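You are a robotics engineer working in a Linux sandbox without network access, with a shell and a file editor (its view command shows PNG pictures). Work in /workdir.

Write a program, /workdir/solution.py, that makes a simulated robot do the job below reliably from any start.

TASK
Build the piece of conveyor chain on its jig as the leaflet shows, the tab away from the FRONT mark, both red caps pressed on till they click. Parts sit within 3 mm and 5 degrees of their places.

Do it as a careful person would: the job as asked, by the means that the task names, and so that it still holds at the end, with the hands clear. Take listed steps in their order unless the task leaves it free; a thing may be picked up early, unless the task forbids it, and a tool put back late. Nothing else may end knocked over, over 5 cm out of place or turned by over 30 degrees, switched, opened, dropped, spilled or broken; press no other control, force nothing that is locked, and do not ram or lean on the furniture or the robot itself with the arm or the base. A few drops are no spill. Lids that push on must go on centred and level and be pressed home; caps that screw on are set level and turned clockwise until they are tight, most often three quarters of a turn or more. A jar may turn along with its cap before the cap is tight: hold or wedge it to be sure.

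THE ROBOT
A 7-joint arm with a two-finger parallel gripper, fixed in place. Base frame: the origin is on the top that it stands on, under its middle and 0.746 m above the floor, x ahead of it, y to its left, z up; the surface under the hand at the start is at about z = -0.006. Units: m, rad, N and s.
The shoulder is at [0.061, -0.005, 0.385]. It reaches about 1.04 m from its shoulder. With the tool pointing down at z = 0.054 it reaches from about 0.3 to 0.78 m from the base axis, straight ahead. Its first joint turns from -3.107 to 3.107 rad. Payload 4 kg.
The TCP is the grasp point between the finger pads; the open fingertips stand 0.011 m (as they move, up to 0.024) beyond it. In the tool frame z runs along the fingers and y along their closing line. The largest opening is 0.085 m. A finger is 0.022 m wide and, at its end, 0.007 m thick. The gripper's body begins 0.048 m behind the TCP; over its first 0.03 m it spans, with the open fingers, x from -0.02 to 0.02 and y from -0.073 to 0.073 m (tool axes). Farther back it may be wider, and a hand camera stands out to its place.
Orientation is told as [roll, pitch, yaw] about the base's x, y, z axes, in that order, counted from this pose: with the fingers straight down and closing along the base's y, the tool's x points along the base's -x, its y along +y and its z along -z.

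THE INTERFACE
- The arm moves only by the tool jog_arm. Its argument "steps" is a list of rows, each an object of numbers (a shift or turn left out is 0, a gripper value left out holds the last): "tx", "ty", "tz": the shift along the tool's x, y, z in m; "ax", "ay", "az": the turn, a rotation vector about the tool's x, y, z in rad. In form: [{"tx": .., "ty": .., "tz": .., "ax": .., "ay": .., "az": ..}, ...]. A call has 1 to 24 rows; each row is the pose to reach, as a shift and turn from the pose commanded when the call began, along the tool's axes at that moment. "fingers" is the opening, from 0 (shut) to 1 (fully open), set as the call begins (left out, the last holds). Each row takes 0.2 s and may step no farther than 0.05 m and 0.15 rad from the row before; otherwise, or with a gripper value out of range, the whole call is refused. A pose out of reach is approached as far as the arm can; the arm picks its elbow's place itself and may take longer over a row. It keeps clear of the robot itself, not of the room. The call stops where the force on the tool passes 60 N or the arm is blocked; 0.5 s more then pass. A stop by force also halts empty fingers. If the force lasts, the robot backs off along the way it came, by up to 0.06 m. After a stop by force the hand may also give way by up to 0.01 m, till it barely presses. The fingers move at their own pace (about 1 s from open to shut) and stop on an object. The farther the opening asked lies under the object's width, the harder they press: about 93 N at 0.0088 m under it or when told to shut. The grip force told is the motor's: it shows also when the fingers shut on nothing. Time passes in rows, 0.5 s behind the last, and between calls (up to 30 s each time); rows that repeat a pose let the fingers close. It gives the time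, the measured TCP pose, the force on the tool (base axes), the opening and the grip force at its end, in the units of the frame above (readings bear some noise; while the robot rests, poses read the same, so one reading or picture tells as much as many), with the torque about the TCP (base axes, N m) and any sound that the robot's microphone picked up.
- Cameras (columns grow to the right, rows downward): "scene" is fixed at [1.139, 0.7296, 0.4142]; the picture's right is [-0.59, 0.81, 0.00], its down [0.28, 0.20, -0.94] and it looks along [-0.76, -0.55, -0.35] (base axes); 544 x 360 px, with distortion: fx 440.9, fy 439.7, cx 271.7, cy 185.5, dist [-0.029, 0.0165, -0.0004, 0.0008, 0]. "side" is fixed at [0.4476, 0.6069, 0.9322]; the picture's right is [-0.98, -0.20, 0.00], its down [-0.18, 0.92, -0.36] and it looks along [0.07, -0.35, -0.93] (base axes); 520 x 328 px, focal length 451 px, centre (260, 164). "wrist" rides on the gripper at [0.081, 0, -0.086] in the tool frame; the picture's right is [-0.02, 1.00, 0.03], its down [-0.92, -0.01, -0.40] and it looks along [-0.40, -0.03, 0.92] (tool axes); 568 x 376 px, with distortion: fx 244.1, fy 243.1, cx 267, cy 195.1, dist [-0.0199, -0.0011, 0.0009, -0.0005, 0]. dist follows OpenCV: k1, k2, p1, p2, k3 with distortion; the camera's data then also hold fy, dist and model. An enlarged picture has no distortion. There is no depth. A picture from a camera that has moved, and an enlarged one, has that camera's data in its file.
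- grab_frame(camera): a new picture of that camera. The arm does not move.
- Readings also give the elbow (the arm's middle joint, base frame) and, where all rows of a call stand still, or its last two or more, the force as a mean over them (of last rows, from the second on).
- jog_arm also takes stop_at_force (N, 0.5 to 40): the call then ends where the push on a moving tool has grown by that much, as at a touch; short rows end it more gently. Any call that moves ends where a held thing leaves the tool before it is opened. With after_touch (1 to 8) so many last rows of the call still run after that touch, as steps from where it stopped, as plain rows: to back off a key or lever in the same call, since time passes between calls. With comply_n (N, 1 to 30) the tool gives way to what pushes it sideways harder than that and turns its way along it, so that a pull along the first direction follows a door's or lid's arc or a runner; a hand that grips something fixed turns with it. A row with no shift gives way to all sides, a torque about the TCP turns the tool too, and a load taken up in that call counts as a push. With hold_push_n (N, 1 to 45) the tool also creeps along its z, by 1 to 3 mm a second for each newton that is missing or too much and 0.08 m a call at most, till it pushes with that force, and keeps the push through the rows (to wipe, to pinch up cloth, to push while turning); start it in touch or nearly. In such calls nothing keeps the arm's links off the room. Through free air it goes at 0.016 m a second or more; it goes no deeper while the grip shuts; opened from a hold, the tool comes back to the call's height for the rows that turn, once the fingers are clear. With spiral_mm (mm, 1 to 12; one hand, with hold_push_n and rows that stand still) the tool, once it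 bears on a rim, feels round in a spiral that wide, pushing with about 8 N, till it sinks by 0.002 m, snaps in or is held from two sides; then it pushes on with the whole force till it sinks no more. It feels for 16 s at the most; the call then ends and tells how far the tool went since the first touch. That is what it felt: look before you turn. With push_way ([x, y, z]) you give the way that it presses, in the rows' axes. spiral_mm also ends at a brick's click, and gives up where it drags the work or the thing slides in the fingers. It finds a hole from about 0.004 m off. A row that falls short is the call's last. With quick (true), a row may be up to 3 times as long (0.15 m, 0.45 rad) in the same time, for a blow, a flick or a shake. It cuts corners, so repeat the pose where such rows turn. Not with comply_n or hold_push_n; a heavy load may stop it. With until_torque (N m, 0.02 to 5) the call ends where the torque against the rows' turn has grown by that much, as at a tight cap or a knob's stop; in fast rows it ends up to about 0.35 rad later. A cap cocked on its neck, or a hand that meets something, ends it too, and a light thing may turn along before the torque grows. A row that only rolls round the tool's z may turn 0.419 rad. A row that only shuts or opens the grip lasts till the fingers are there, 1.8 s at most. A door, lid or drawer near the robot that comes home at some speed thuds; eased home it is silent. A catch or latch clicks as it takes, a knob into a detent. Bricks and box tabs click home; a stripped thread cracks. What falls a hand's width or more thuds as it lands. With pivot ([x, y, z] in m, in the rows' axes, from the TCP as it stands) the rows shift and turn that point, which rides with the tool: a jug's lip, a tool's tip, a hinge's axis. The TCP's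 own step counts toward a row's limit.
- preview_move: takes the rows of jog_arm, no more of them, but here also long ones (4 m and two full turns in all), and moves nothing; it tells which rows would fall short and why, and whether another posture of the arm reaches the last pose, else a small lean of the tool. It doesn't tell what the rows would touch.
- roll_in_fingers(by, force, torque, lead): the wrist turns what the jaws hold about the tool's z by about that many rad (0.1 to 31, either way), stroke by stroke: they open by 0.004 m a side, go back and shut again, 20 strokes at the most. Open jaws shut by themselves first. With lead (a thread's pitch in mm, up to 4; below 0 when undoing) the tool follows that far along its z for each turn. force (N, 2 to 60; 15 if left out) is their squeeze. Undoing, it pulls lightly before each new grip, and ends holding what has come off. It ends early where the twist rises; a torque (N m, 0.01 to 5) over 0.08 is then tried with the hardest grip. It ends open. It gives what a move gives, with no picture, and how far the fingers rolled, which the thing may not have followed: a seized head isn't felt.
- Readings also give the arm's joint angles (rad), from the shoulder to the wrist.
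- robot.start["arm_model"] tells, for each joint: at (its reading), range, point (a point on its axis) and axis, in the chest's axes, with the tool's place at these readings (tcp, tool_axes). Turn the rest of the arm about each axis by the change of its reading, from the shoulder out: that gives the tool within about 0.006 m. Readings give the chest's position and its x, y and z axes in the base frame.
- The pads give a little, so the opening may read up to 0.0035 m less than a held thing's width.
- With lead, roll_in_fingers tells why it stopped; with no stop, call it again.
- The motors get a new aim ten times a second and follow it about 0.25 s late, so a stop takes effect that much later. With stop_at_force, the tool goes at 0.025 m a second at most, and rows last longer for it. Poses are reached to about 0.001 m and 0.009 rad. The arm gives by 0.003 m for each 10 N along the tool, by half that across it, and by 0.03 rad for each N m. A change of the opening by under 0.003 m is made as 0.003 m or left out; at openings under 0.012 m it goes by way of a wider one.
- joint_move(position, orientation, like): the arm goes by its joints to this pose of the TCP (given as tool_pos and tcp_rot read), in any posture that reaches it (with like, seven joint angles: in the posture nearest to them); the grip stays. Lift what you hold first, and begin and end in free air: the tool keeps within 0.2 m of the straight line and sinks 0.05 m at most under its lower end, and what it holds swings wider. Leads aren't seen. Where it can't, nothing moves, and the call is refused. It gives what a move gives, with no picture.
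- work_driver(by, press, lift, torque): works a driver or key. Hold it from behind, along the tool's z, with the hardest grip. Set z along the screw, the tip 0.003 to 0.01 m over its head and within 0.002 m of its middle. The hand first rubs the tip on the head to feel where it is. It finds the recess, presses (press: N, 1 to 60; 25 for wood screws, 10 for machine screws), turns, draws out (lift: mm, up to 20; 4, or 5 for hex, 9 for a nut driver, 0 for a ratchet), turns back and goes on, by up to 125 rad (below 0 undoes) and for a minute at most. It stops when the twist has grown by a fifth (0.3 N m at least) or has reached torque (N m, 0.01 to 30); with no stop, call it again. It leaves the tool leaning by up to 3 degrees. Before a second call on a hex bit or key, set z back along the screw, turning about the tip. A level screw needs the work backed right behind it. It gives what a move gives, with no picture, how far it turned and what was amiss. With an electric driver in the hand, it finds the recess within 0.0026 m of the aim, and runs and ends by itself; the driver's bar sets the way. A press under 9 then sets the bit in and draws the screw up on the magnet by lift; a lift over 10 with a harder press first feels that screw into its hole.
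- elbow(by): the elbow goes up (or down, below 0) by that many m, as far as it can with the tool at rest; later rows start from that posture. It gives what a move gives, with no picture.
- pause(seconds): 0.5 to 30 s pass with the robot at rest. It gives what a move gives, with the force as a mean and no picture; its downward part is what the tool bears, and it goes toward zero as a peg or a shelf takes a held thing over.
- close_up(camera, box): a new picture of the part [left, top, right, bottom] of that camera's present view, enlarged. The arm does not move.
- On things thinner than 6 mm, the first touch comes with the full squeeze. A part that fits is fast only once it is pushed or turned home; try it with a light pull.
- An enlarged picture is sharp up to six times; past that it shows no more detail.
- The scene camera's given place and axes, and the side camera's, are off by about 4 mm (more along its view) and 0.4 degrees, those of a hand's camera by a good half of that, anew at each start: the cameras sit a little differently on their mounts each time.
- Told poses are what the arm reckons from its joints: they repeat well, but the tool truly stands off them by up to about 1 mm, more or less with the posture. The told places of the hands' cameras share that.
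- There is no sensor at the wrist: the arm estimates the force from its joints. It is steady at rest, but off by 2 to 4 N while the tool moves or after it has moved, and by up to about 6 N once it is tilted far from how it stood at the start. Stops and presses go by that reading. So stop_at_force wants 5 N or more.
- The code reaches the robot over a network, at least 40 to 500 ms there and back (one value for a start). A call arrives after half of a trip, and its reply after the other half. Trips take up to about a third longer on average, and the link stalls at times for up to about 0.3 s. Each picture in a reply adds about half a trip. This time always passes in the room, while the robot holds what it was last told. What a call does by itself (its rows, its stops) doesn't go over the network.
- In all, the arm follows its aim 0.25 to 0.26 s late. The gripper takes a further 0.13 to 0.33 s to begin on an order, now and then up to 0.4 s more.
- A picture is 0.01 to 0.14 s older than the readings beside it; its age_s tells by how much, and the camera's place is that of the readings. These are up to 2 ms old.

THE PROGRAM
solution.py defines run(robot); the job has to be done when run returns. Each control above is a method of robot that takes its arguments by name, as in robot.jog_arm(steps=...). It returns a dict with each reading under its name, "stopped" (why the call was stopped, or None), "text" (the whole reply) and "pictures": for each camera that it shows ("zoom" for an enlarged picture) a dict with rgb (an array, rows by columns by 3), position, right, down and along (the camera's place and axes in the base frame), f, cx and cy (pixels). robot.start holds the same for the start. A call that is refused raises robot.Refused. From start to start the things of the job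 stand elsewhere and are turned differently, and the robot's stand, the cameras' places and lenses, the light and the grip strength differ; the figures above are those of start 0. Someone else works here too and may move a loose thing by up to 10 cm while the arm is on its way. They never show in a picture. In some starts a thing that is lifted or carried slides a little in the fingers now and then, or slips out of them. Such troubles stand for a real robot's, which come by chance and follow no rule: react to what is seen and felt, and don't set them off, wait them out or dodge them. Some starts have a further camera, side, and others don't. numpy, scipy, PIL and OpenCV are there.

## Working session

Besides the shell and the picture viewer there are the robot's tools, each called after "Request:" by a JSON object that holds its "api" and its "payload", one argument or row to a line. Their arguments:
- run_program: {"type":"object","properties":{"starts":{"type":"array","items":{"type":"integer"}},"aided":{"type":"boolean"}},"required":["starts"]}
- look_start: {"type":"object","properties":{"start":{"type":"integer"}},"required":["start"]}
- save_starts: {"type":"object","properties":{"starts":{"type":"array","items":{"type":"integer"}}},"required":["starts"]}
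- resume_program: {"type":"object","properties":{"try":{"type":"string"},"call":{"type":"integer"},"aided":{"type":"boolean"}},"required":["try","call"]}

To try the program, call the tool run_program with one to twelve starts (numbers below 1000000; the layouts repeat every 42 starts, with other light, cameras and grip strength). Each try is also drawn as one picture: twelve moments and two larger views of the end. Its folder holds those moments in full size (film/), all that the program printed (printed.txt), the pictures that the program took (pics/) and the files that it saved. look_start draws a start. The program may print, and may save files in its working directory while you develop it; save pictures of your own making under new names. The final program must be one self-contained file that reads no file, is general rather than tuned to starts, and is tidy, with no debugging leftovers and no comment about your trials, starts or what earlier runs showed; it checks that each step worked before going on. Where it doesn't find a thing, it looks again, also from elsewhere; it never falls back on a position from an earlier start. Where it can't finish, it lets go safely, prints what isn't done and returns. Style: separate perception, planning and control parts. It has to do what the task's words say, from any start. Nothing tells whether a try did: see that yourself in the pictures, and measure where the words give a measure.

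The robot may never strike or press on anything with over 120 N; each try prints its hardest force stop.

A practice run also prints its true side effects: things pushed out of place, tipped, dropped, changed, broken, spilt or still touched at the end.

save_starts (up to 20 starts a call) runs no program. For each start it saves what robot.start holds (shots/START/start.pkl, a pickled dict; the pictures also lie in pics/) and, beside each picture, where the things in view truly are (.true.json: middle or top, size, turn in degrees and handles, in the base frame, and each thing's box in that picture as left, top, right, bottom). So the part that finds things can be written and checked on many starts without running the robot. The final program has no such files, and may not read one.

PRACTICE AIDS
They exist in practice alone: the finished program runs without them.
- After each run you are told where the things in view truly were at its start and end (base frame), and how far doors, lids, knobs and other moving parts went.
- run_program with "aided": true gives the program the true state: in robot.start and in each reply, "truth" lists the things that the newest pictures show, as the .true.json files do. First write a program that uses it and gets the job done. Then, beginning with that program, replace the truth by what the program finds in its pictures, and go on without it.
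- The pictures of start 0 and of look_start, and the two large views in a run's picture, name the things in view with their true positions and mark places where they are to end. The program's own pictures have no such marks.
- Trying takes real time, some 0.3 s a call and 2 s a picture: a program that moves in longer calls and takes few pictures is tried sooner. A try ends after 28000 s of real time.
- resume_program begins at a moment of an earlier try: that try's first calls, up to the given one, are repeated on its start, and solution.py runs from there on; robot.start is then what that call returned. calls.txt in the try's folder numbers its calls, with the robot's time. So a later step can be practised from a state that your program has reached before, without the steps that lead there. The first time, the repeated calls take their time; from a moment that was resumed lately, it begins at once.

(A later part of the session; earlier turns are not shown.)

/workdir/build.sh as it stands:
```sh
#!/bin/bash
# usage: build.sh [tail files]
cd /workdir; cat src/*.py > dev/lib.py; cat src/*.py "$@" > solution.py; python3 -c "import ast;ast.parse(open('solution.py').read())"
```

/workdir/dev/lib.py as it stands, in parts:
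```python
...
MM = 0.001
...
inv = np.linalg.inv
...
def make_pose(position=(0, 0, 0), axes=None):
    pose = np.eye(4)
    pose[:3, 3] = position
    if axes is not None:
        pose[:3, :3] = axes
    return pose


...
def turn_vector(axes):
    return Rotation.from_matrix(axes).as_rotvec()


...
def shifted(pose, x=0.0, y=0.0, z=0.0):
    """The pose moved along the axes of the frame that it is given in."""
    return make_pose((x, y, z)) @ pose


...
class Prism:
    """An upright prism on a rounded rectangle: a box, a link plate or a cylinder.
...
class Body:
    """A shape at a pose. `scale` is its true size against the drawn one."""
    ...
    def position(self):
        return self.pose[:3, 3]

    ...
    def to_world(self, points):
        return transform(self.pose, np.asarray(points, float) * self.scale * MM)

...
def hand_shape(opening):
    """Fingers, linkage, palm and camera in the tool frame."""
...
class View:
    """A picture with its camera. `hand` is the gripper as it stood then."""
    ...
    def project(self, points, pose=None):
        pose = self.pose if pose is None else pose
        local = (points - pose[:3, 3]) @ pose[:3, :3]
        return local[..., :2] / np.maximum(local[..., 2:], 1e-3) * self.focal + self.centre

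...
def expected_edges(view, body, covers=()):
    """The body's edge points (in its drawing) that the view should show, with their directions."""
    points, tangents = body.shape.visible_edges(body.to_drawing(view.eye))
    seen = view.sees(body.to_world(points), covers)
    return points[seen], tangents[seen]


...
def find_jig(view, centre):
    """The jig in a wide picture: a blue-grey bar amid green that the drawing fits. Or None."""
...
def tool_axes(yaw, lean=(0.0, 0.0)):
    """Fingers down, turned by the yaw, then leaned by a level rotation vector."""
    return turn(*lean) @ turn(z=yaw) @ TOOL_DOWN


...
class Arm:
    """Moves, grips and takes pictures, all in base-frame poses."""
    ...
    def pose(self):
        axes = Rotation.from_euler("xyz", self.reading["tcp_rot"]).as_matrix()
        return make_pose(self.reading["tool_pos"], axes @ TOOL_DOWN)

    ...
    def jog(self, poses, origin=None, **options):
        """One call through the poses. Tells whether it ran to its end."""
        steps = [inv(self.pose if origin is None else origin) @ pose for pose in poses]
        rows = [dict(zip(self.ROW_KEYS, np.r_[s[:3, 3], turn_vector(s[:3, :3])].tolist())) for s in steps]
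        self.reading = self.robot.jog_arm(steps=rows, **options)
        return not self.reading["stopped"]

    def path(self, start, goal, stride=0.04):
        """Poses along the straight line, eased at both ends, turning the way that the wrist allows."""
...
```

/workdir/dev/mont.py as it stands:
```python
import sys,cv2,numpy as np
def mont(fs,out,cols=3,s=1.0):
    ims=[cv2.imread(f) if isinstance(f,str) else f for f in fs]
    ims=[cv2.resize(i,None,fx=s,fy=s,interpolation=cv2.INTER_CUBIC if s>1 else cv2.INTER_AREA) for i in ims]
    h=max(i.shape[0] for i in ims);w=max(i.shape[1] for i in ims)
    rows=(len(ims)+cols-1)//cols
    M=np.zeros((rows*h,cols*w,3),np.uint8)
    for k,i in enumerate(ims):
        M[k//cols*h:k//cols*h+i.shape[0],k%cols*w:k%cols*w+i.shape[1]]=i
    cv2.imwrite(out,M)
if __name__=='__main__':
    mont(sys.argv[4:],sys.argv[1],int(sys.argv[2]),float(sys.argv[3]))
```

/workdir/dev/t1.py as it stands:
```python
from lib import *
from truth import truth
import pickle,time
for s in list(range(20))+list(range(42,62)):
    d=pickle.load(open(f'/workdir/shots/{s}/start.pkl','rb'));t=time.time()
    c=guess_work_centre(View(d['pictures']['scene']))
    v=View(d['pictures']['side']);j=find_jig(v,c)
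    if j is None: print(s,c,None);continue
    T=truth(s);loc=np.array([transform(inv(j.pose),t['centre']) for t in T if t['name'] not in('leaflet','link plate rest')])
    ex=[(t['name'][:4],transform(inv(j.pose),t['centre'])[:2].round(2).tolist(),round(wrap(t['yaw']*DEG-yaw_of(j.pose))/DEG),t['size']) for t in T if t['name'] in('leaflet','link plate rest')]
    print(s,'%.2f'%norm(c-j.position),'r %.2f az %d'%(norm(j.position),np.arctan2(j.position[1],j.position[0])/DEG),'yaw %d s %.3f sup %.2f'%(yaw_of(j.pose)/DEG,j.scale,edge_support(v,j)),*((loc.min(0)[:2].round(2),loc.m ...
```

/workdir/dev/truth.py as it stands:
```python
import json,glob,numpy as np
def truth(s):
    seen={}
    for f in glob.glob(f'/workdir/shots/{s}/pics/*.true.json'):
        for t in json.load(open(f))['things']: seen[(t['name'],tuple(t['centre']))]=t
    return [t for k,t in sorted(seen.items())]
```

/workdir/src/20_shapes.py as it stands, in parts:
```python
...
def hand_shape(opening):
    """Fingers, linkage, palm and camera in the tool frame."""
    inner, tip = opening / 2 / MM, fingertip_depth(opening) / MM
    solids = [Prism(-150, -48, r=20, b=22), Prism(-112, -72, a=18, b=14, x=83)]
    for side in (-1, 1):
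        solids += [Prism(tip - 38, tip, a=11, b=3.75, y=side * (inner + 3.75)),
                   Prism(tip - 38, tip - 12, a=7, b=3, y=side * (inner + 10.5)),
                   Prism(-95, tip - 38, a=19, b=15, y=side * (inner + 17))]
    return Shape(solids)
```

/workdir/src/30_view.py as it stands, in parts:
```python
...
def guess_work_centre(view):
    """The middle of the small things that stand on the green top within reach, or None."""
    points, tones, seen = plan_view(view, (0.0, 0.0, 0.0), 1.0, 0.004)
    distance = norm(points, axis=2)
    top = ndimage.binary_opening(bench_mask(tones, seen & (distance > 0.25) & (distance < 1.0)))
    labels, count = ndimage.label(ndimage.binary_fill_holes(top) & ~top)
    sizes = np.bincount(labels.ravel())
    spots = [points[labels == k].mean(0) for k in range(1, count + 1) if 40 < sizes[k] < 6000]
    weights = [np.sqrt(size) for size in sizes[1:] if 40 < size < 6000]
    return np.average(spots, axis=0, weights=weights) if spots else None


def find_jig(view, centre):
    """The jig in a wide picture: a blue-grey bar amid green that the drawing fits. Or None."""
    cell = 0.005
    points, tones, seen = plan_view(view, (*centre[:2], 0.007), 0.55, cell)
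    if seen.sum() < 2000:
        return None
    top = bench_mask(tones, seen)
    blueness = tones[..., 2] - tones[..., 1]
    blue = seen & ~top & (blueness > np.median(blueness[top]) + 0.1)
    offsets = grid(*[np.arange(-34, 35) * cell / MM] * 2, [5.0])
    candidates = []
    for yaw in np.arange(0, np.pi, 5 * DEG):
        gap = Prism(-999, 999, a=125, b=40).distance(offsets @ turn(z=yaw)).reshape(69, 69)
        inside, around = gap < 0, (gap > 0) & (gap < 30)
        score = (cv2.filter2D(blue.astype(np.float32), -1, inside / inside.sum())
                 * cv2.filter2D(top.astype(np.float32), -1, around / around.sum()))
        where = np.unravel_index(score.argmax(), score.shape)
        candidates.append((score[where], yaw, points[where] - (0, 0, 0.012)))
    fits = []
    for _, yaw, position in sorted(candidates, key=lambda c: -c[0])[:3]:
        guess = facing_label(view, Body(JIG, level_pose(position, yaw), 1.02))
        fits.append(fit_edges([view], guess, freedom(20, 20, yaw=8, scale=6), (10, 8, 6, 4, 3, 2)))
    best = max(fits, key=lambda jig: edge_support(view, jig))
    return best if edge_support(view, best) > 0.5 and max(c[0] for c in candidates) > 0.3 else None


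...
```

Request:
{"api": "run_program", "payload": {
  "starts": [0,1,2,4,5,6,7,10,14,15],
  "aided": true
}}

```text
start 0: the program crashed; ended at 4 s after 3 calls; force stops 0; side effects: none; picture: runs/005_start0/film.png
truly, at the start (base frame, m): pin link middle [0.743, 0.2, 0.021], turned -159.0 degrees; bush link middle [0.743, 0.328, 0.009], turned 51.0 degrees; inner link plate middle [0.256, 0.379, 0.012], turned 169.0 degrees; bush link middle [0.631, 0.298, 0.009], turned 57.0 degrees; inner link plate middle [0.242, 0.317, 0.012], turned -29.0 degrees; chain roller middle [0.325, 0.451, 0.005], turned 121.0 degrees; chain roller middle [0.453, 0.185, 0.005], turned -78.0 degrees; chain roller middle [0.582, 0.459, 0.005], turned 146.0 degrees; chain roller middle [0.378, 0.162, 0.005], turned 40.0 degrees; tab plate middle [0.568, 0.195, 0.006], turned 28.0 degrees; pin cap middle [0.534, 0.323, 0.003], turned -174.0 degrees; pin cap middle [0.476, 0.424, 0.003], turned 123.0 degrees; leaflet middle [0.428, -0.008, 0.124], turned -174.0 degrees; link plate rest middle [0.235, 0.316, 0.002], turned 160.0 degrees
truly, at the end (base frame, m): pin link middle [0.743, 0.2, 0.021], turned -159.0 degrees; bush link middle [0.743, 0.328, 0.009], turned 51.0 degrees; inner link plate middle [0.256, 0.379, 0.012], turned 169.0 degrees; bush link middle [0.631, 0.298, 0.009], turned 57.0 degrees; inner link plate middle [0.242, 0.317, 0.012], turned -29.0 degrees; chain roller middle [0.325, 0.451, 0.005], turned 121.0 degrees; chain roller middle [0.453, 0.185, 0.005], turned -78.0 degrees; chain roller middle [0.582, 0.459, 0.005], turned 146.0 degrees; chain roller middle [0.378, 0.162, 0.005], turned 40.0 degrees; tab plate middle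 [0.568, 0.195, 0.006], turned 28.0 degrees; pin cap middle [0.534, 0.323, 0.003], turned -174.0 degrees; pin cap middle [0.476, 0.424, 0.003], turned 123.0 degrees
Traceback (most recent call last):
  File "solution.py", line 695, in run
    v=keep('over',arm.look());jig=find_jig(v,c);L['jig']=(jig.pose,jig.scale)
                                                          ^^^^^^^^
AttributeError: 'NoneType' object has no attribute 'pose'

start 1: the program crashed; ended at 6 s after 3 calls; force stops 0; side effects: none; picture: runs/005_start1/film.png
truly, at the start (base frame, m): pin link middle [0.756, -0.193, 0.026], turned -107.0 degrees; bush link middle [0.635, -0.288, 0.015], turned 70.0 degrees; inner link plate middle [0.473, 0.235, 0.018], turned 127.0 degrees; bush link middle [0.569, -0.223, 0.015], turned -27.0 degrees; inner link plate middle [0.424, 0.207, 0.018], turned 106.0 degrees; chain roller middle [0.736, -0.075, 0.01], turned 14.0 degrees; chain roller middle [0.622, 0.045, 0.01], turned 117.0 degrees; chain roller middle [0.557, 0.093, 0.01], turned 171.0 degrees; chain roller middle [0.815, -0.055, 0.01], turned 31.0 degrees; tab plate middle [0.677, 0.095, 0.012], turned 57.0 degrees; pin cap middle [0.779, 0.005, 0.008], turned 44.0 degrees; pin cap middle [0.625, 0.164, 0.008], turned 67.0 degrees; leaflet middle [0.338, -0.243, 0.143], turned 134.0 degrees
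truly, at the end (base frame, m): pin link middle [0.756, -0.193, 0.026], turned -107.0 degrees; bush link middle [0.635, -0.288, 0.015], turned 70.0 degrees; inner link plate middle [0.473, 0.235, 0.018], turned 127.0 degrees; bush link middle [0.569, -0.223, 0.015], turned -27.0 degrees; inner link plate middle [0.424, 0.207, 0.018], turned 106.0 degrees; chain roller middle [0.736, -0.075, 0.01], turned 14.0 degrees; chain roller middle [0.622, 0.045, 0.01], turned 117.0 degrees; chain roller middle [0.557, 0.093, 0.01], turned 171.0 degrees; chain roller middle [0.815, -0.055, 0.01], turned 31.0 degrees; tab plate middle [0.677, 0.095, 0.012], turned 57.0 degrees; pin cap middle [0.779, 0.005, 0.008], turned 44.0 degrees; pin cap middle [0.625, 0.164, 0.008], turned 67.0 degrees; link plate rest middle [0.417, 0.206, 0.008], turned 116.0 degrees
Traceback (most recent call last):
  File "solution.py", line 695, in run
    v=keep('over',arm.look());jig=find_jig(v,c);L['jig']=(jig.pose,jig.scale)
                                                          ^^^^^^^^
AttributeError: 'NoneType' object has no attribute 'pose'

start 2: the program crashed; ended at 4 s after 3 calls; force stops 0; side effects: none; picture: runs/005_start2/film.png
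truly, at the start (base frame, m): pin link middle [0.327, 0.153, 0.024], turned -65.0 degrees; bush link middle [0.45, 0.285, 0.012], turned -100.0 degrees; inner link plate middle [0.701, 0.382, 0.016], turned 70.0 degrees; bush link middle [0.325, 0.035, 0.012], turned 144.0 degrees; inner link plate middle [0.642, 0.4, 0.016], turned 92.0 degrees; chain roller middle [0.165, 0.148, 0.008], turned 155.0 degrees; chain roller middle [0.594, 0.168, 0.008], turned 22.0 degrees; chain roller middle [0.525, 0.125, 0.008], turned -109.0 degrees; chain roller middle [0.386, 0.197, 0.008], turned -35.0 degrees; tab plate middle [0.658, 0.315, 0.01], turned 146.0 degrees; pin cap middle [0.63, 0.25, 0.006], turned -23.0 degrees; pin cap middle [0.572, 0.096, 0.006], turned -79.0 degrees
truly, at the end (base frame, m): pin link middle [0.327, 0.153, 0.024], turned -65.0 degrees; bush link middle [0.45, 0.285, 0.012], turned -100.0 degrees; inner link plate middle [0.701, 0.382, 0.016], turned 70.0 degrees; bush link middle [0.325, 0.035, 0.012], turned 144.0 degrees; inner link plate middle [0.642, 0.4, 0.016], turned 92.0 degrees; chain roller middle [0.165, 0.148, 0.008], turned 155.0 degrees; chain roller middle [0.594, 0.168, 0.008], turned 22.0 degrees; chain roller middle [0.525, 0.125, 0.008], turned -109.0 degrees; chain roller middle [0.386, 0.197, 0.008], turned -35.0 degrees; tab plate middle [0.658, 0.315, 0.01], turned 146.0 degrees; pin cap middle [0.63, 0.25, 0.006], turned -23.0 degrees; pin cap middle [0.572, 0.096, 0.006], turned -79.0 degrees; leaflet middle [0.294, 0.461, 0.134], turned 41.0 degrees
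Traceback (most recent call last):
  File "solution.py", line 695, in run
    v=keep('over',arm.look());jig=find_jig(v,c);L['jig']=(jig.pose,jig.scale)
                                                          ^^^^^^^^
AttributeError: 'NoneType' object has no attribute 'pose'

start 4: the program crashed; ended at 5 s after 3 calls; force stops 0; side effects: none; picture: runs/005_start4/film.png
truly, at the start (base frame, m): pin link middle [0.345, 0.162, 0.024], turned 6.0 degrees; bush link middle [0.51, 0.018, 0.013], turned 170.0 degrees; inner link plate middle [0.716, 0.225, 0.016], turned 23.0 degrees; bush link middle [0.394, -0.03, 0.013], turned 132.0 degrees; inner link plate middle [0.683, 0.283, 0.016], turned 31.0 degrees; chain roller middle [0.486, 0.336, 0.009], turned -49.0 degrees; chain roller middle [0.443, 0.24, 0.009], turned -136.0 degrees; chain roller middle [0.63, 0.147, 0.009], turned -6.0 degrees; chain roller middle [0.706, 0.07, 0.009], turned -41.0 degrees; tab plate middle [0.708, 0.359, 0.016], turned 10.0 degrees; pin cap middle [0.416, 0.022, 0.007], turned 58.0 degrees; pin cap middle [0.565, 0.139, 0.007], turned 73.0 degrees; leaflet middle [0.359, 0.45, 0.136], turned 32.0 degrees
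truly, at the end (base frame, m): pin link middle [0.345, 0.162, 0.024], turned 6.0 degrees; bush link middle [0.51, 0.018, 0.013], turned 170.0 degrees; inner link plate middle [0.716, 0.225, 0.016], turned 23.0 degrees; bush link middle [0.394, -0.03, 0.013], turned 132.0 degrees; inner link plate middle [0.683, 0.283, 0.016], turned 31.0 degrees; chain roller middle [0.486, 0.336, 0.009], turned -49.0 degrees; chain roller middle [0.443, 0.24, 0.009], turned -136.0 degrees; chain roller middle [0.63, 0.147, 0.009], turned -6.0 degrees; chain roller middle [0.706, 0.07, 0.009], turned -41.0 degrees; tab plate middle [0.708, 0.359, 0.016], turned 10.0 degrees; pin cap middle [0.416, 0.022, 0.007], turned 58.0 degrees; pin cap middle [0.565, 0.139, 0.007], turned 73.0 degrees; leaflet middle [0.359, 0.45, 0.136], turned 32.0 degrees
Traceback (most recent call last):
  File "solution.py", line 695, in run
    v=keep('over',arm.look());jig=find_jig(v,c);L['jig']=(jig.pose,jig.scale)
                                                          ^^^^^^^^
AttributeError: 'NoneType' object has no attribute 'pose'

start 5: the program crashed; ended at 5 s after 3 calls; force stops 0; side effects: none; picture: runs/005_start5/film.png
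truly, at the start (base frame, m): pin link middle [0.157, 0.628, 0.022], turned 26.0 degrees; bush link middle [0.128, 0.284, 0.011], turned -56.0 degrees; inner link plate middle [0.387, 0.775, 0.016], turned -92.0 degrees; bush link middle [0.163, 0.473, 0.011], turned 49.0 degrees; inner link plate middle [0.324, 0.77, 0.016], turned -101.0 degrees; chain roller middle [0.183, 0.364, 0.007], turned 4.0 degrees; chain roller middle [0.408, 0.328, 0.007], turned 166.0 degrees; chain roller middle [0.314, 0.467, 0.007], turned 163.0 degrees; chain roller middle [0.429, 0.448, 0.007], turned 147.0 degrees; tab plate middle [0.465, 0.593, 0.009], turned 50.0 degrees; pin cap middle [0.361, 0.57, 0.005], turned 121.0 degrees; pin cap middle [0.474, 0.633, 0.005], turned 21.0 degrees; leaflet middle [-0.035, 0.642, 0.133], turned 76.0 degrees
truly, at the end (base frame, m): pin link middle [0.157, 0.628, 0.022], turned 26.0 degrees; bush link middle [0.128, 0.284, 0.011], turned -56.0 degrees; inner link plate middle [0.387, 0.775, 0.016], turned -92.0 degrees; bush link middle [0.163, 0.473, 0.011], turned 49.0 degrees; inner link plate middle [0.324, 0.77, 0.016], turned -101.0 degrees; chain roller middle [0.183, 0.364, 0.007], turned 4.0 degrees; chain roller middle [0.408, 0.328, 0.007], turned 166.0 degrees; chain roller middle [0.314, 0.467, 0.007], turned 163.0 degrees; chain roller middle [0.429, 0.448, 0.007], turned 147.0 degrees; tab plate middle [0.465, 0.593, 0.009], turned 50.0 degrees; pin cap middle [0.361, 0.57, 0.005], turned 121.0 degrees; pin cap middle [0.474, 0.633, 0.005], turned 21.0 degrees; leaflet middle [-0.035, 0.642, 0.133], turned 76.0 degrees
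Traceback (most recent call last):
  File "solution.py", line 695, in run
    v=keep('over',arm.look());jig=find_jig(v,c);L['jig']=(jig.pose,jig.scale)
                                                          ^^^^^^^^
AttributeError: 'NoneType' object has no attribute 'pose'

start 6: the program crashed; ended at 7 s after 3 calls; force stops 0; side effects: none; picture: runs/005_start6/film.png
truly, at the start (base frame, m): pin link middle [0.368, 0.071, 0.023], turned 97.0 degrees; bush link middle [0.273, 0.067, 0.011], turned 82.0 degrees; inner link plate middle [0.738, 0.172, 0.015], turned 57.0 degrees; bush link middle [0.425, -0.205, 0.011], turned 2.0 degrees; inner link plate middle [0.691, 0.211, 0.015], turned 52.0 degrees; chain roller middle [0.512, -0.077, 0.007], turned -48.0 degrees; chain roller middle [0.719, 0.028, 0.007], turned 107.0 degrees; chain roller middle [0.651, 0.107, 0.007], turned 121.0 degrees; chain roller middle [0.514, 0.0, 0.007], turned 15.0 degrees; tab plate middle [0.7, 0.28, 0.015], turned -145.0 degrees; pin cap middle [0.596, 0.017, 0.005], turned -87.0 degrees; pin cap middle [0.756, 0.051, 0.005], turned 67.0 degrees
truly, at the end (base frame, m): pin link middle [0.368, 0.071, 0.023], turned 97.0 degrees; bush link middle [0.273, 0.067, 0.011], turned 82.0 degrees; inner link plate middle [0.738, 0.172, 0.015], turned 57.0 degrees; bush link middle [0.425, -0.205, 0.011], turned 2.0 degrees; inner link plate middle [0.691, 0.211, 0.015], turned 52.0 degrees; chain roller middle [0.512, -0.077, 0.007], turned -48.0 degrees; chain roller middle [0.719, 0.028, 0.007], turned 107.0 degrees; chain roller middle [0.651, 0.107, 0.007], turned 121.0 degrees; chain roller middle [0.514, 0.0, 0.007], turned 15.0 degrees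; tab plate middle [0.7, 0.28, 0.015], turned -145.0 degrees; pin cap middle [0.596, 0.017, 0.005], turned -87.0 degrees; pin cap middle [0.756, 0.051, 0.005], turned 67.0 degrees
Traceback (most recent call last):
  File "solution.py", line 695, in run
    v=keep('over',arm.look());jig=find_jig(v,c);L['jig']=(jig.pose,jig.scale)
                                                          ^^^^^^^^
AttributeError: 'NoneType' object has no attribute 'pose'

start 7: the program crashed; ended at 5 s after 3 calls; force stops 0; side effects: none; picture: runs/005_start7/film.png
truly, at the start (base frame, m): pin link middle [0.455, 0.284, 0.02], turned 117.0 degrees; bush link middle [0.227, 0.252, 0.008], turned -72.0 degrees; inner link plate middle [0.316, 0.764, 0.01], turned -98.0 degrees; bush link middle [0.361, 0.269, 0.008], turned -127.0 degrees; inner link plate middle [0.258, 0.763, 0.01], turned 110.0 degrees; chain roller middle [0.512, 0.67, 0.003], turned -75.0 degrees; chain roller middle [0.382, 0.601, 0.003], turned 156.0 degrees; chain roller middle [0.393, 0.455, 0.003], turned -132.0 degrees; chain roller middle [0.448, 0.574, 0.003], turned -67.0 degrees; tab plate middle [0.212, 0.499, 0.005], turned 136.0 degrees; pin cap middle [0.471, 0.431, 0.001], turned 45.0 degrees; pin cap middle [0.492, 0.471, 0.001], turned 73.0 degrees
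truly, at the end (base frame, m): pin link middle [0.455, 0.284, 0.02], turned 117.0 degrees; bush link middle [0.227, 0.252, 0.008], turned -72.0 degrees; inner link plate middle [0.316, 0.764, 0.01], turned -98.0 degrees; bush link middle [0.361, 0.269, 0.008], turned -127.0 degrees; inner link plate middle [0.258, 0.763, 0.01], turned 110.0 degrees; chain roller middle [0.512, 0.67, 0.003], turned -75.0 degrees; chain roller middle [0.382, 0.601, 0.003], turned 156.0 degrees; chain roller middle [0.393, 0.455, 0.003], turned -132.0 degrees; chain roller middle [0.448, 0.574, 0.003], turned -67.0 degrees; tab plate middle [0.212, 0.499, 0.005], turned 136.0 degrees; pin cap middle [0.471, 0.431, 0.001], turned 45.0 degrees; pin cap middle [0.492, 0.471, 0.001], turned 73.0 degrees; leaflet middle [0.027, 0.479, 0.122], turned 91.0 degrees
Traceback (most recent call last):
  File "solution.py", line 695, in run
    v=keep('over',arm.look());jig=find_jig(v,c);L['jig']=(jig.pose,jig.scale)
                                                          ^^^^^^^^
AttributeError: 'NoneType' object has no attribute 'pose'

start 10: the program crashed; ended at 6 s after 3 calls; force stops 0; side effects: none; picture: runs/005_start10/film.png
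truly, at the start (base frame, m): pin link middle [0.718, -0.162, 0.016], turned -155.0 degrees; bush link middle [0.715, 0.026, 0.005], turned -172.0 degrees; inner link plate middle [0.276, -0.009, 0.009], turned 10.0 degrees; bush link middle [0.859, 0.043, 0.005], turned -95.0 degrees; inner link plate middle [0.273, -0.068, 0.009], turned 157.0 degrees; chain roller middle [0.378, -0.103, 0.001], turned 17.0 degrees; chain roller middle [0.508, -0.184, 0.001], turned -95.0 degrees; chain roller middle [0.76, -0.045, 0.001], turned 72.0 degrees; chain roller middle [0.576, 0.024, 0.001], turned -21.0 degrees; tab plate middle [0.588, -0.192, 0.003], turned -94.0 degrees; pin cap middle [0.516, -0.019, -0.001], turned -118.0 degrees; pin cap middle [0.459, 0.057, -0.001], turned 1.0 degrees; link plate rest middle [0.278, -0.072, -0.001], turned -173.0 degrees
truly, at the end (base frame, m): pin link middle [0.718, -0.162, 0.016], turned -155.0 degrees; bush link middle [0.715, 0.026, 0.005], turned -172.0 degrees; inner link plate middle [0.276, -0.009, 0.009], turned 10.0 degrees; bush link middle [0.859, 0.043, 0.005], turned -95.0 degrees; inner link plate middle [0.273, -0.068, 0.009], turned 157.0 degrees; chain roller middle [0.378, -0.103, 0.001], turned 17.0 degrees; chain roller middle [0.508, -0.184, 0.001], turned -95.0 degrees; chain roller middle [0.76, -0.045, 0.001], turned 72.0 degrees; chain roller middle [0.576, 0.024, 0.001], turned -21.0 degrees; tab plate middle [0.588, -0.192, 0.003], turned -94.0 degrees; pin cap middle [0.516, -0.019, -0.001], turned -118.0 degrees; pin cap middle [0.459, 0.057, -0.001], turned 1.0 degrees
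Traceback (most recent call last):
  File "solution.py", line 695, in run
    v=keep('over',arm.look());jig=find_jig(v,c);L['jig']=(jig.pose,jig.scale)
                                                          ^^^^^^^^
AttributeError: 'NoneType' object has no attribute 'pose'

start 14: the program crashed; ended at 5 s after 3 calls; force stops 0; side effects: none; picture: runs/005_start14/film.png
truly, at the start (base frame, m): pin link middle [0.363, 0.107, 0.021], turned 2.0 degrees; bush link middle [0.622, 0.106, 0.009], turned -76.0 degrees; inner link plate middle [0.826, 0.218, 0.013], turned 27.0 degrees; bush link middle [0.49, -0.143, 0.009], turned 99.0 degrees; inner link plate middle [0.783, 0.256, 0.013], turned 54.0 degrees; chain roller middle [0.668, 0.121, 0.005], turned -24.0 degrees; chain roller middle [0.459, 0.232, 0.005], turned 9.0 degrees; chain roller middle [0.79, 0.123, 0.005], turned -40.0 degrees; chain roller middle [0.91, 0.27, 0.005], turned 63.0 degrees; tab plate middle [0.706, 0.304, 0.02], turned -141.0 degrees; pin cap middle [0.693, 0.046, 0.003], turned -175.0 degrees; pin cap middle [0.669, 0.02, 0.003], turned 50.0 degrees
truly, at the end (base frame, m): pin link middle [0.363, 0.107, 0.021], turned 2.0 degrees; bush link middle [0.622, 0.106, 0.009], turned -76.0 degrees; inner link plate middle [0.826, 0.218, 0.013], turned 27.0 degrees; bush link middle [0.49, -0.143, 0.009], turned 99.0 degrees; inner link plate middle [0.783, 0.256, 0.013], turned 54.0 degrees; chain roller middle [0.668, 0.121, 0.005], turned -24.0 degrees; chain roller middle [0.459, 0.232, 0.005], turned 9.0 degrees; chain roller middle [0.79, 0.123, 0.005], turned -40.0 degrees; chain roller middle [0.91, 0.27, 0.005], turned 63.0 degrees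; tab plate middle [0.706, 0.304, 0.02], turned -141.0 degrees; pin cap middle [0.693, 0.046, 0.003], turned -175.0 degrees; pin cap middle [0.669, 0.02, 0.003], turned 50.0 degrees; leaflet middle [0.442, 0.409, 0.127], turned 43.0 degrees
Traceback (most recent call last):
  File "solution.py", line 695, in run
    v=keep('over',arm.look());jig=find_jig(v,c);L['jig']=(jig.pose,jig.scale)
                                                          ^^^^^^^^
AttributeError: 'NoneType' object has no attribute 'pose'

start 15: the program crashed; ended at 4 s after 3 calls; force stops 0; side effects: none; picture: runs/005_start15/film.png
truly, at the start (base frame, m): pin link middle [0.262, 0.29, 0.026], turned 130.0 degrees; bush link middle [0.444, 0.204, 0.014], turned -37.0 degrees; inner link plate middle [0.407, 0.702, 0.017], turned -64.0 degrees; bush link middle [0.54, 0.292, 0.014], turned -64.0 degrees; inner link plate middle [0.356, 0.685, 0.017], turned 116.0 degrees; chain roller middle [0.486, 0.362, 0.01], turned 50.0 degrees; chain roller middle [0.432, 0.11, 0.01], turned -138.0 degrees; chain roller middle [0.235, 0.445, 0.01], turned -103.0 degrees; chain roller middle [0.268, 0.534, 0.01], turned -141.0 degrees; tab plate middle [0.42, 0.5, 0.018], turned -124.0 degrees; pin cap middle [0.41, 0.409, 0.008], turned 75.0 degrees; pin cap middle [0.443, 0.564, 0.008], turned 76.0 degrees; leaflet middle [0.056, 0.421, 0.123], turned 81.0 degrees; link plate rest middle [0.346, 0.681, 0.008], turned 106.0 degrees
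truly, at the end (base frame, m): pin link middle [0.262, 0.29, 0.026], turned 130.0 degrees; bush link middle [0.444, 0.204, 0.014], turned -37.0 degrees; inner link plate middle [0.407, 0.702, 0.017], turned -64.0 degrees; bush link middle [0.54, 0.292, 0.014], turned -64.0 degrees; inner link plate middle [0.356, 0.685, 0.017], turned 116.0 degrees; chain roller middle [0.486, 0.362, 0.01], turned 50.0 degrees; chain roller middle [0.432, 0.11, 0.01], turned -138.0 degrees; chain roller middle [0.235, 0.445, 0.01], turned -103.0 degrees; chain roller middle [0.268, 0.534, 0.01], turned -141.0 degrees; tab plate middle [0.42, 0.5, 0.018], turned -124.0 degrees; pin cap middle [0.41, 0.409, 0.008], turned 75.0 degrees; pin cap middle [0.443, 0.564, 0.008], turned 76.0 degrees; leaflet middle [0.056, 0.421, 0.123], turned 81.0 degrees
Traceback (most recent call last):
  File "solution.py", line 695, in run
    v=keep('over',arm.look());jig=find_jig(v,c);L['jig']=(jig.pose,jig.scale)
                                                          ^^^^^^^^
AttributeError: 'NoneType' object has no attribute 'pose'
```

```bash
cd /workdir; cat runs/005_start0/pics/*zoom.json; python3 dev/mont.py pics/a.png 3 0.6 $(for i in 0 1 2 4 5 6; do ls runs/005_start$i/pics/*zoom.png; done); cat runs/005_start0/printed.txt | head -20
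```

```text
{"position": [0.287, 0.4699, 0.5084], "right": [0.6203, 0.7839, -0.0251], "down": [0.7241, -0.56, 0.4026], "along": [0.3015, -0.2679, -0.9151], "f": 230.0, "cx": 264.8, "cy": 196.5, "age_s": 0.042}Traceback (most recent call last):
  File "<frozen runpy>", line 203, in _run_module_as_main
  File "<frozen runpy>", line 88, in _run_code
  File "solution.py", line 695, in run
    v=keep('over',arm.look());jig=find_jig(v,c);L['jig']=(jig.pose,jig.scale)
                                                          ^^^^^^^^
AttributeError: 'NoneType' object has no attribute 'pose'
```

View /workdir/pics/a.png

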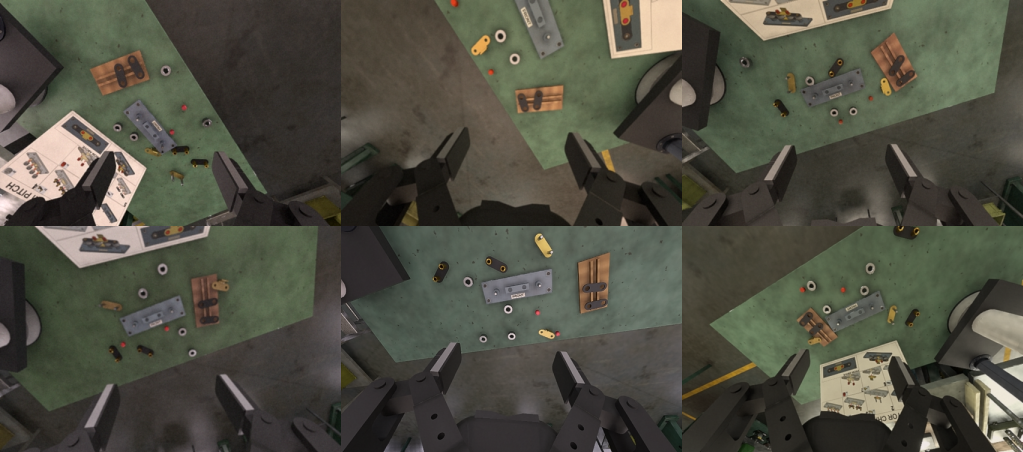

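```bash
cd /workdir/dev; cat > ld.py <<'E'
from lib import *
import pickle,glob,time
from mont import mont
from truth import truth
def load(run,s): return pickle.load(open(f'/workdir/runs/{run}_start{s}/log.pkl','rb'))
def view(L,n,mount=None):
    e=L[n];return View(e['pic'],e['tool']@(L['told'] if mount is None else mount),Body(hand_shape(e['opening']),e['tool']))
def draw(v,bodies,covers=(),im=None,col=(255,255,0)):
    im=v.rgb[:,:,::-1].copy() if im is None else im
    for b in bodies:
        for u in v.project(b.to_world(expected_edges(v,b,covers)[0])): cv2.circle(im,tuple(int(a) for a in np.round(u*8)),6,col,-1,cv2.LINE_AA,3)
    return im
E
cat > t2.py <<'E'
from ld import *
import lib
o=lib.edge_support
def es(*a): r=o(*a);print('%.2f'%r,a[1].position.round(3),end=' ');return r
lib.edge_support=es
for s in(0,2,4,5):
    v=view(load('005',s),'over');print(find_jig(v,np.array([.45,.25,0])) is None)
E
python3 t2.py
```

```text
True
True
True
True
```

```bash
cd /workdir; python3 - <<'E'
s=open('src/20_shapes.py').read()
s=s.replace('"""Fingers, linkage, palm and camera in the tool frame."""','"""Fingers, linkage and palm in the tool frame."""').replace(", Prism(-112, -72, a=18, b=14, x=83)]","]")
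open('src/20_shapes.py','w').write(s)
s=open('src/30_view.py').read()
a=s.index("    spots = [points[labels");b=s.index("def find_jig")
s=s[:a]+'''    spots = [points[labels == k].mean(0) for k in range(1, count + 1) if 40 < sizes[k] < 2500]
    return np.median(spots, axis=0) if spots else None


'''+s[b:]
open('src/30_view.py','w').write(s)
E
./build.sh dev/collect.py; cd dev; python3 t2.py; python3 t1.py | cut -d' ' -f1,2 | xargs
```

```text
0.66 [ 0.475  0.265 -0.005] 0.65 [ 0.475  0.265 -0.005] 0.64 [ 0.475  0.265 -0.005] 0.66 [ 0.475  0.265 -0.005] False
0.68 [ 0.479  0.211 -0.005] 0.68 [ 0.479  0.211 -0.005] 0.54 [ 0.481  0.21  -0.005] 0.68 [ 0.479  0.211 -0.005] False
0.61 [ 0.499  0.168 -0.005] 0.59 [ 0.5    0.168 -0.005] 0.60 [ 0.5    0.168 -0.005] 0.61 [ 0.499  0.168 -0.005] False
0.58 [ 0.251  0.521 -0.005] 0.49 [ 0.252  0.519 -0.005] 0.59 [ 0.252  0.521 -0.005] 0.59 [ 0.252  0.521 -0.005] False
0 0.13 1 0.07 2 0.09 3 0.02 4 0.03 5 0.11 6 0.08 7 0.11 8 0.09 9 0.03 10 0.18 11 0.16 12 0.05 13 0.06 14 0.09 15 0.04 16 0.12 17 0.01 18 0.12 19 0.20 42 0.08 43 0.09 44 0.12 45 0.04 46 0.11 47 0.09 48 0.06 49 0.11 50 0.18 51 0.11 52 0.15 53 0.14 54 0.09 55 0.14 56 0.11 57 0.05 58 0.10 59 0.05 60 0.09 61 0.11
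```

Request:
{"api": "run_program", "payload": {
  "starts": [0],
  "aided": true
}}

```text
start 0: the program ran to its end; ended at 57 s after 34 calls; force stops 0; side effects: none; picture: runs/006_start0/film.png
truly, at the start (base frame, m): pin link middle [0.743, 0.2, 0.021], turned -159.0 degrees; bush link middle [0.743, 0.328, 0.009], turned 51.0 degrees; inner link plate middle [0.256, 0.379, 0.012], turned 169.0 degrees; bush link middle [0.631, 0.298, 0.009], turned 57.0 degrees; inner link plate middle [0.242, 0.317, 0.012], turned -29.0 degrees; chain roller middle [0.325, 0.451, 0.005], turned 121.0 degrees; chain roller middle [0.453, 0.185, 0.005], turned -78.0 degrees; chain roller middle [0.582, 0.459, 0.005], turned 146.0 degrees; chain roller middle [0.378, 0.162, 0.005], turned 40.0 degrees; tab plate middle [0.568, 0.195, 0.006], turned 28.0 degrees; pin cap middle [0.534, 0.323, 0.003], turned -174.0 degrees; pin cap middle [0.476, 0.424, 0.003], turned 123.0 degrees; leaflet middle [0.428, -0.008, 0.124], turned -174.0 degrees; link plate rest middle [0.235, 0.316, 0.002], turned 160.0 degrees
truly, at the end (base frame, m): pin link middle [0.743, 0.2, 0.021], turned -159.0 degrees; bush link middle [0.743, 0.328, 0.009], turned 51.0 degrees; inner link plate middle [0.256, 0.379, 0.012], turned 169.0 degrees; bush link middle [0.631, 0.298, 0.009], turned 57.0 degrees; inner link plate middle [0.242, 0.317, 0.012], turned -29.0 degrees; chain roller middle [0.325, 0.451, 0.005], turned 121.0 degrees; chain roller middle [0.453, 0.185, 0.005], turned -78.0 degrees; chain roller middle [0.582, 0.459, 0.005], turned 146.0 degrees; chain roller middle [0.378, 0.162, 0.005], turned 40.0 degrees; tab plate middle [0.568, 0.195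, 0.006], turned 28.0 degrees; pin cap middle [0.534, 0.323, 0.003], turned -174.0 degrees; pin cap middle [0.476, 0.424, 0.003], turned 123.0 degrees; link plate rest middle [0.235, 0.316, 0.002], turned 160.0 degrees; leaflet middle [0.428, -0.008, 0.124], turned -174.0 degrees
t: 50.4
tool_pos: [0.4739, 0.265, 0.0445]
tcp_rot: [0.005, -0.002, 3.108]
contact_force: [0.0, -2.6, 2.4]
wrist_torque: [0.38, -0.08, 0.01]
opening: 0.0
gripper_force: 72.7
joint angles: [0.581, 0.949, 0.019, 1.693, -0.026, 0.504, -0.579]
elbow: [0.3489, 0.183, 0.6298]
joints allow a turn about the tool's z of: [3.316, -4.538]
chest position: [-0.0, -0.0001, 0.3849]
chest axes: [[1.0, 0.0, 0.0], [0.0, 1.0, 0.0], [0.0, 0.0, 1.0]]
stopped in row 15: the force on the tool changed by as much as was asked; the commanded pose now lies on the row's line, as far along as the tool got
[0.474, 0.2651, 0.0445] [ 0.1 -2.4  2.1]
up 30: [ 0.5  0.  30.2]
settle [-0.15  0.78 -0.35] [ 0.003  -0.004  -0.0056]
settle [-0.25 -0.62  0.65] [-0.004   0.003   0.0044]
settle [ 0.35  0.28 -0.65] [ 0.003  -0.004   0.0044]
settle [-0.35 -0.02  0.25] [ 0.002   0.007  -0.0036]
```

```bash
cd /workdir; cat > dev/servo.py <<'E'
def run(robot):
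    arm=Arm(robot);aim=[arm.pose]
    def e(n): print('%-8s'%n,arm.reading['t'],((arm.pose-aim[0])[:3,3]/MM).round(1),(turn_vector((arm.pose@inv(aim[0]))[:3,:3])*1000).round(0),arm.force)
    def go(T,stride=.04,hold=0,**k):
        P=arm.path(aim[0],T,stride)+[T]*hold
        for i in range(0,len(P),24): arm.jog(P[i:i+24],aim[0],**k);aim[0]=P[i:i+24][-1]
    T=make_pose((.47,.265,.12),tool_axes(3.1));go(T);e('arrive')
    for i in range(5): arm.reading=robot.pause(seconds=1);e('wait')
    for d in (.3,.3,.3,-.3,-.3,-.3):
        go(shifted(aim[0],x=d*MM));e('x%+.1f'%d)
    for d in (.3,.3,-.3,-.3):
        go(shifted(aim[0],y=d*MM));e('y%+.1f'%d)
    go(shifted(T,z=-.03),.01);e('down30');arm.reading=robot.pause(seconds=1);e('wait');arm.reading=robot.pause(seconds=2);e('wait')
    for i in range(5): go(shifted(aim[0],z=-.003),.001);e('down3')
    go(T);e('up');arm.reading=robot.pause(seconds=2);e('wait')
    go(shifted(T,x=.1,y=.1));e('side');arm.reading=robot.pause(seconds=2);e('wait')
    go(T);e('back');arm.reading=robot.pause(seconds=2);e('wait')
    go(shifted(T,x=.1,y=.1));go(T,hold=5);e('hold5');arm.reading=robot.pause(seconds=2);e('wait')
E
./build.sh dev/servo.py
```

```text
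(no output)
```

Request:
{"api": "run_program", "payload": {
  "starts": [0],
  "aided": true
}}

```text
start 0: the program ran to its end; ended at 59 s after 34 calls; force stops 0; side effects: none; picture: runs/007_start0/film.png
truly, at the start (base frame, m): pin link middle [0.743, 0.2, 0.021], turned -159.0 degrees; bush link middle [0.743, 0.328, 0.009], turned 51.0 degrees; inner link plate middle [0.256, 0.379, 0.012], turned 169.0 degrees; bush link middle [0.631, 0.298, 0.009], turned 57.0 degrees; inner link plate middle [0.242, 0.317, 0.012], turned -29.0 degrees; chain roller middle [0.325, 0.451, 0.005], turned 121.0 degrees; chain roller middle [0.453, 0.185, 0.005], turned -78.0 degrees; chain roller middle [0.582, 0.459, 0.005], turned 146.0 degrees; chain roller middle [0.378, 0.162, 0.005], turned 40.0 degrees; tab plate middle [0.568, 0.195, 0.006], turned 28.0 degrees; pin cap middle [0.534, 0.323, 0.003], turned -174.0 degrees; pin cap middle [0.476, 0.424, 0.003], turned 123.0 degrees; leaflet middle [0.428, -0.008, 0.124], turned -174.0 degrees; link plate rest middle [0.235, 0.316, 0.002], turned 160.0 degrees
truly, at the end (base frame, m): pin link middle [0.743, 0.2, 0.021], turned -159.0 degrees; bush link middle [0.743, 0.328, 0.009], turned 51.0 degrees; inner link plate middle [0.256, 0.379, 0.012], turned 169.0 degrees; bush link middle [0.631, 0.298, 0.009], turned 57.0 degrees; inner link plate middle [0.242, 0.317, 0.012], turned -29.0 degrees; chain roller middle [0.325, 0.451, 0.005], turned 121.0 degrees; chain roller middle [0.453, 0.185, 0.005], turned -78.0 degrees; chain roller middle [0.582, 0.459, 0.005], turned 146.0 degrees; chain roller middle [0.378, 0.162, 0.005], turned 40.0 degrees; tab plate middle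 [0.568, 0.195, 0.006], turned 28.0 degrees; pin cap middle [0.534, 0.323, 0.003], turned -174.0 degrees; pin cap middle [0.476, 0.424, 0.003], turned 123.0 degrees; link plate rest middle [0.235, 0.316, 0.002], turned 160.0 degrees; leaflet middle [0.428, -0.008, 0.124], turned -174.0 degrees
arrive   6.4 [0.2 0.3 0.2] [0. 2. 1.] [ 0.4 -1.4  0.9]
wait     8.0 [-0.1  0.2 -0.1] [0. 2. 1.] [-0.4 -1.   1. ]
wait     9.6 [-0.1  0.2 -0.1] [0. 2. 1.] [-0.4 -1.1  0.9]
wait     11.3 [-0.1  0.2 -0.1] [0. 2. 1.] [-0.3 -1.1  1. ]
wait     12.9 [-0.1  0.2 -0.1] [0. 2. 1.] [-0.4 -1.1  1. ]
wait     14.5 [-0.1  0.2 -0.1] [0. 2. 1.] [-0.4 -1.1  0.9]
x+0.3    15.4 [-0.4  0.2 -0.1] [0. 2. 1.] [-0.4 -1.1  0.9]
x+0.3    16.2 [-0.7  0.2 -0.1] [0. 2. 1.] [-0.4 -1.   0.9]
x+0.3    17.0 [ 0.1  0.5 -0.1] [0. 2. 1.] [ 0.6 -2.   0.7]
x-0.3    17.9 [ 0.3  0.4 -0.2] [0. 2. 1.] [ 0.8 -2.   0.6]
x-0.3    18.7 [-0.2 -0.2 -0.2] [0. 2. 1.] [ 1.1 -2.7  1.9]
x-0.3    19.5 [ 0.1 -0.1 -0.1] [0. 2. 1.] [ 1.2 -2.7  1.8]
y+0.3    20.4 [ 0.1 -0.4 -0.2] [0. 2. 1.] [ 1.3 -2.7  1.9]
y+0.3    21.3 [ 0.1 -0.7 -0.1] [0. 2. 1.] [ 1.4 -2.6  1.9]
y-0.3    22.1 [ 0.1 -0.4 -0.1] [0. 2. 1.] [ 1.4 -2.7  1.9]
y-0.3    23.0 [ 0.1 -0.1 -0.1] [0. 2. 1.] [ 1.3 -2.7  1.9]
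down30   24.6 [ 0.  -0.1  0. ] [0. 4. 1.] [-0.4 -1.1  2.4]
wait     26.3 [0.2 0.  0.3] [0. 2. 1.] [-0.4 -1.   2.6]
wait     28.9 [0.1 0.  0.3] [0. 2. 1.] [-0.5 -1.   2.3]
down3    30.8 [ 0.3 -0.3 -0.3] [0. 2. 1.] [ 1.7 -1.1  1. ]
down3    32.6 [ 0.3 -0.2  0.6] [0. 2. 1.] [0.  0.  2.3]
down3    34.4 [ 0.  -0.5  0.3] [0. 2. 1.] [ 2.  -0.8  2.3]
down3    36.3 [-0.2 -0.4 -0.1] [0. 2. 1.] [ 0.9 -1.3  2.4]
down3    38.1 [ 0.3 -0.2  0.2] [0. 2. 1.] [0.6 0.3 1.9]
up       39.6 [0.  0.2 0.1] [0. 2. 3.] [ 0.9 -0.8  0.9]
wait     42.2 [0.1 0.1 0.2] [0. 1. 2.] [ 1.  -0.9  0.8]
side     44.2 [-0.1 -0.7 -0.3] [0. 3. 2.] [ 1.2 -2.4  0.9]
wait     46.8 [-0.3 -0.7 -0.3] [0. 1. 2.] [ 1.2 -2.5  0.8]
back     48.6 [-0.4 -0.2 -0.2] [2. 1. 2.] [ 2.3 -1.8  1.2]
wait     51.3 [ 0.   0.3 -0.2] [0. 1. 2.] [ 3.4 -1.8  1.7]
hold5    56.0 [-0.3  0.2 -0.2] [0. 1. 2.] [ 1.5 -0.8  2. ]
wait     58.6 [-0.3  0.2 -0.1] [0. 1. 2.] [ 1.5 -0.7  2.1]
```

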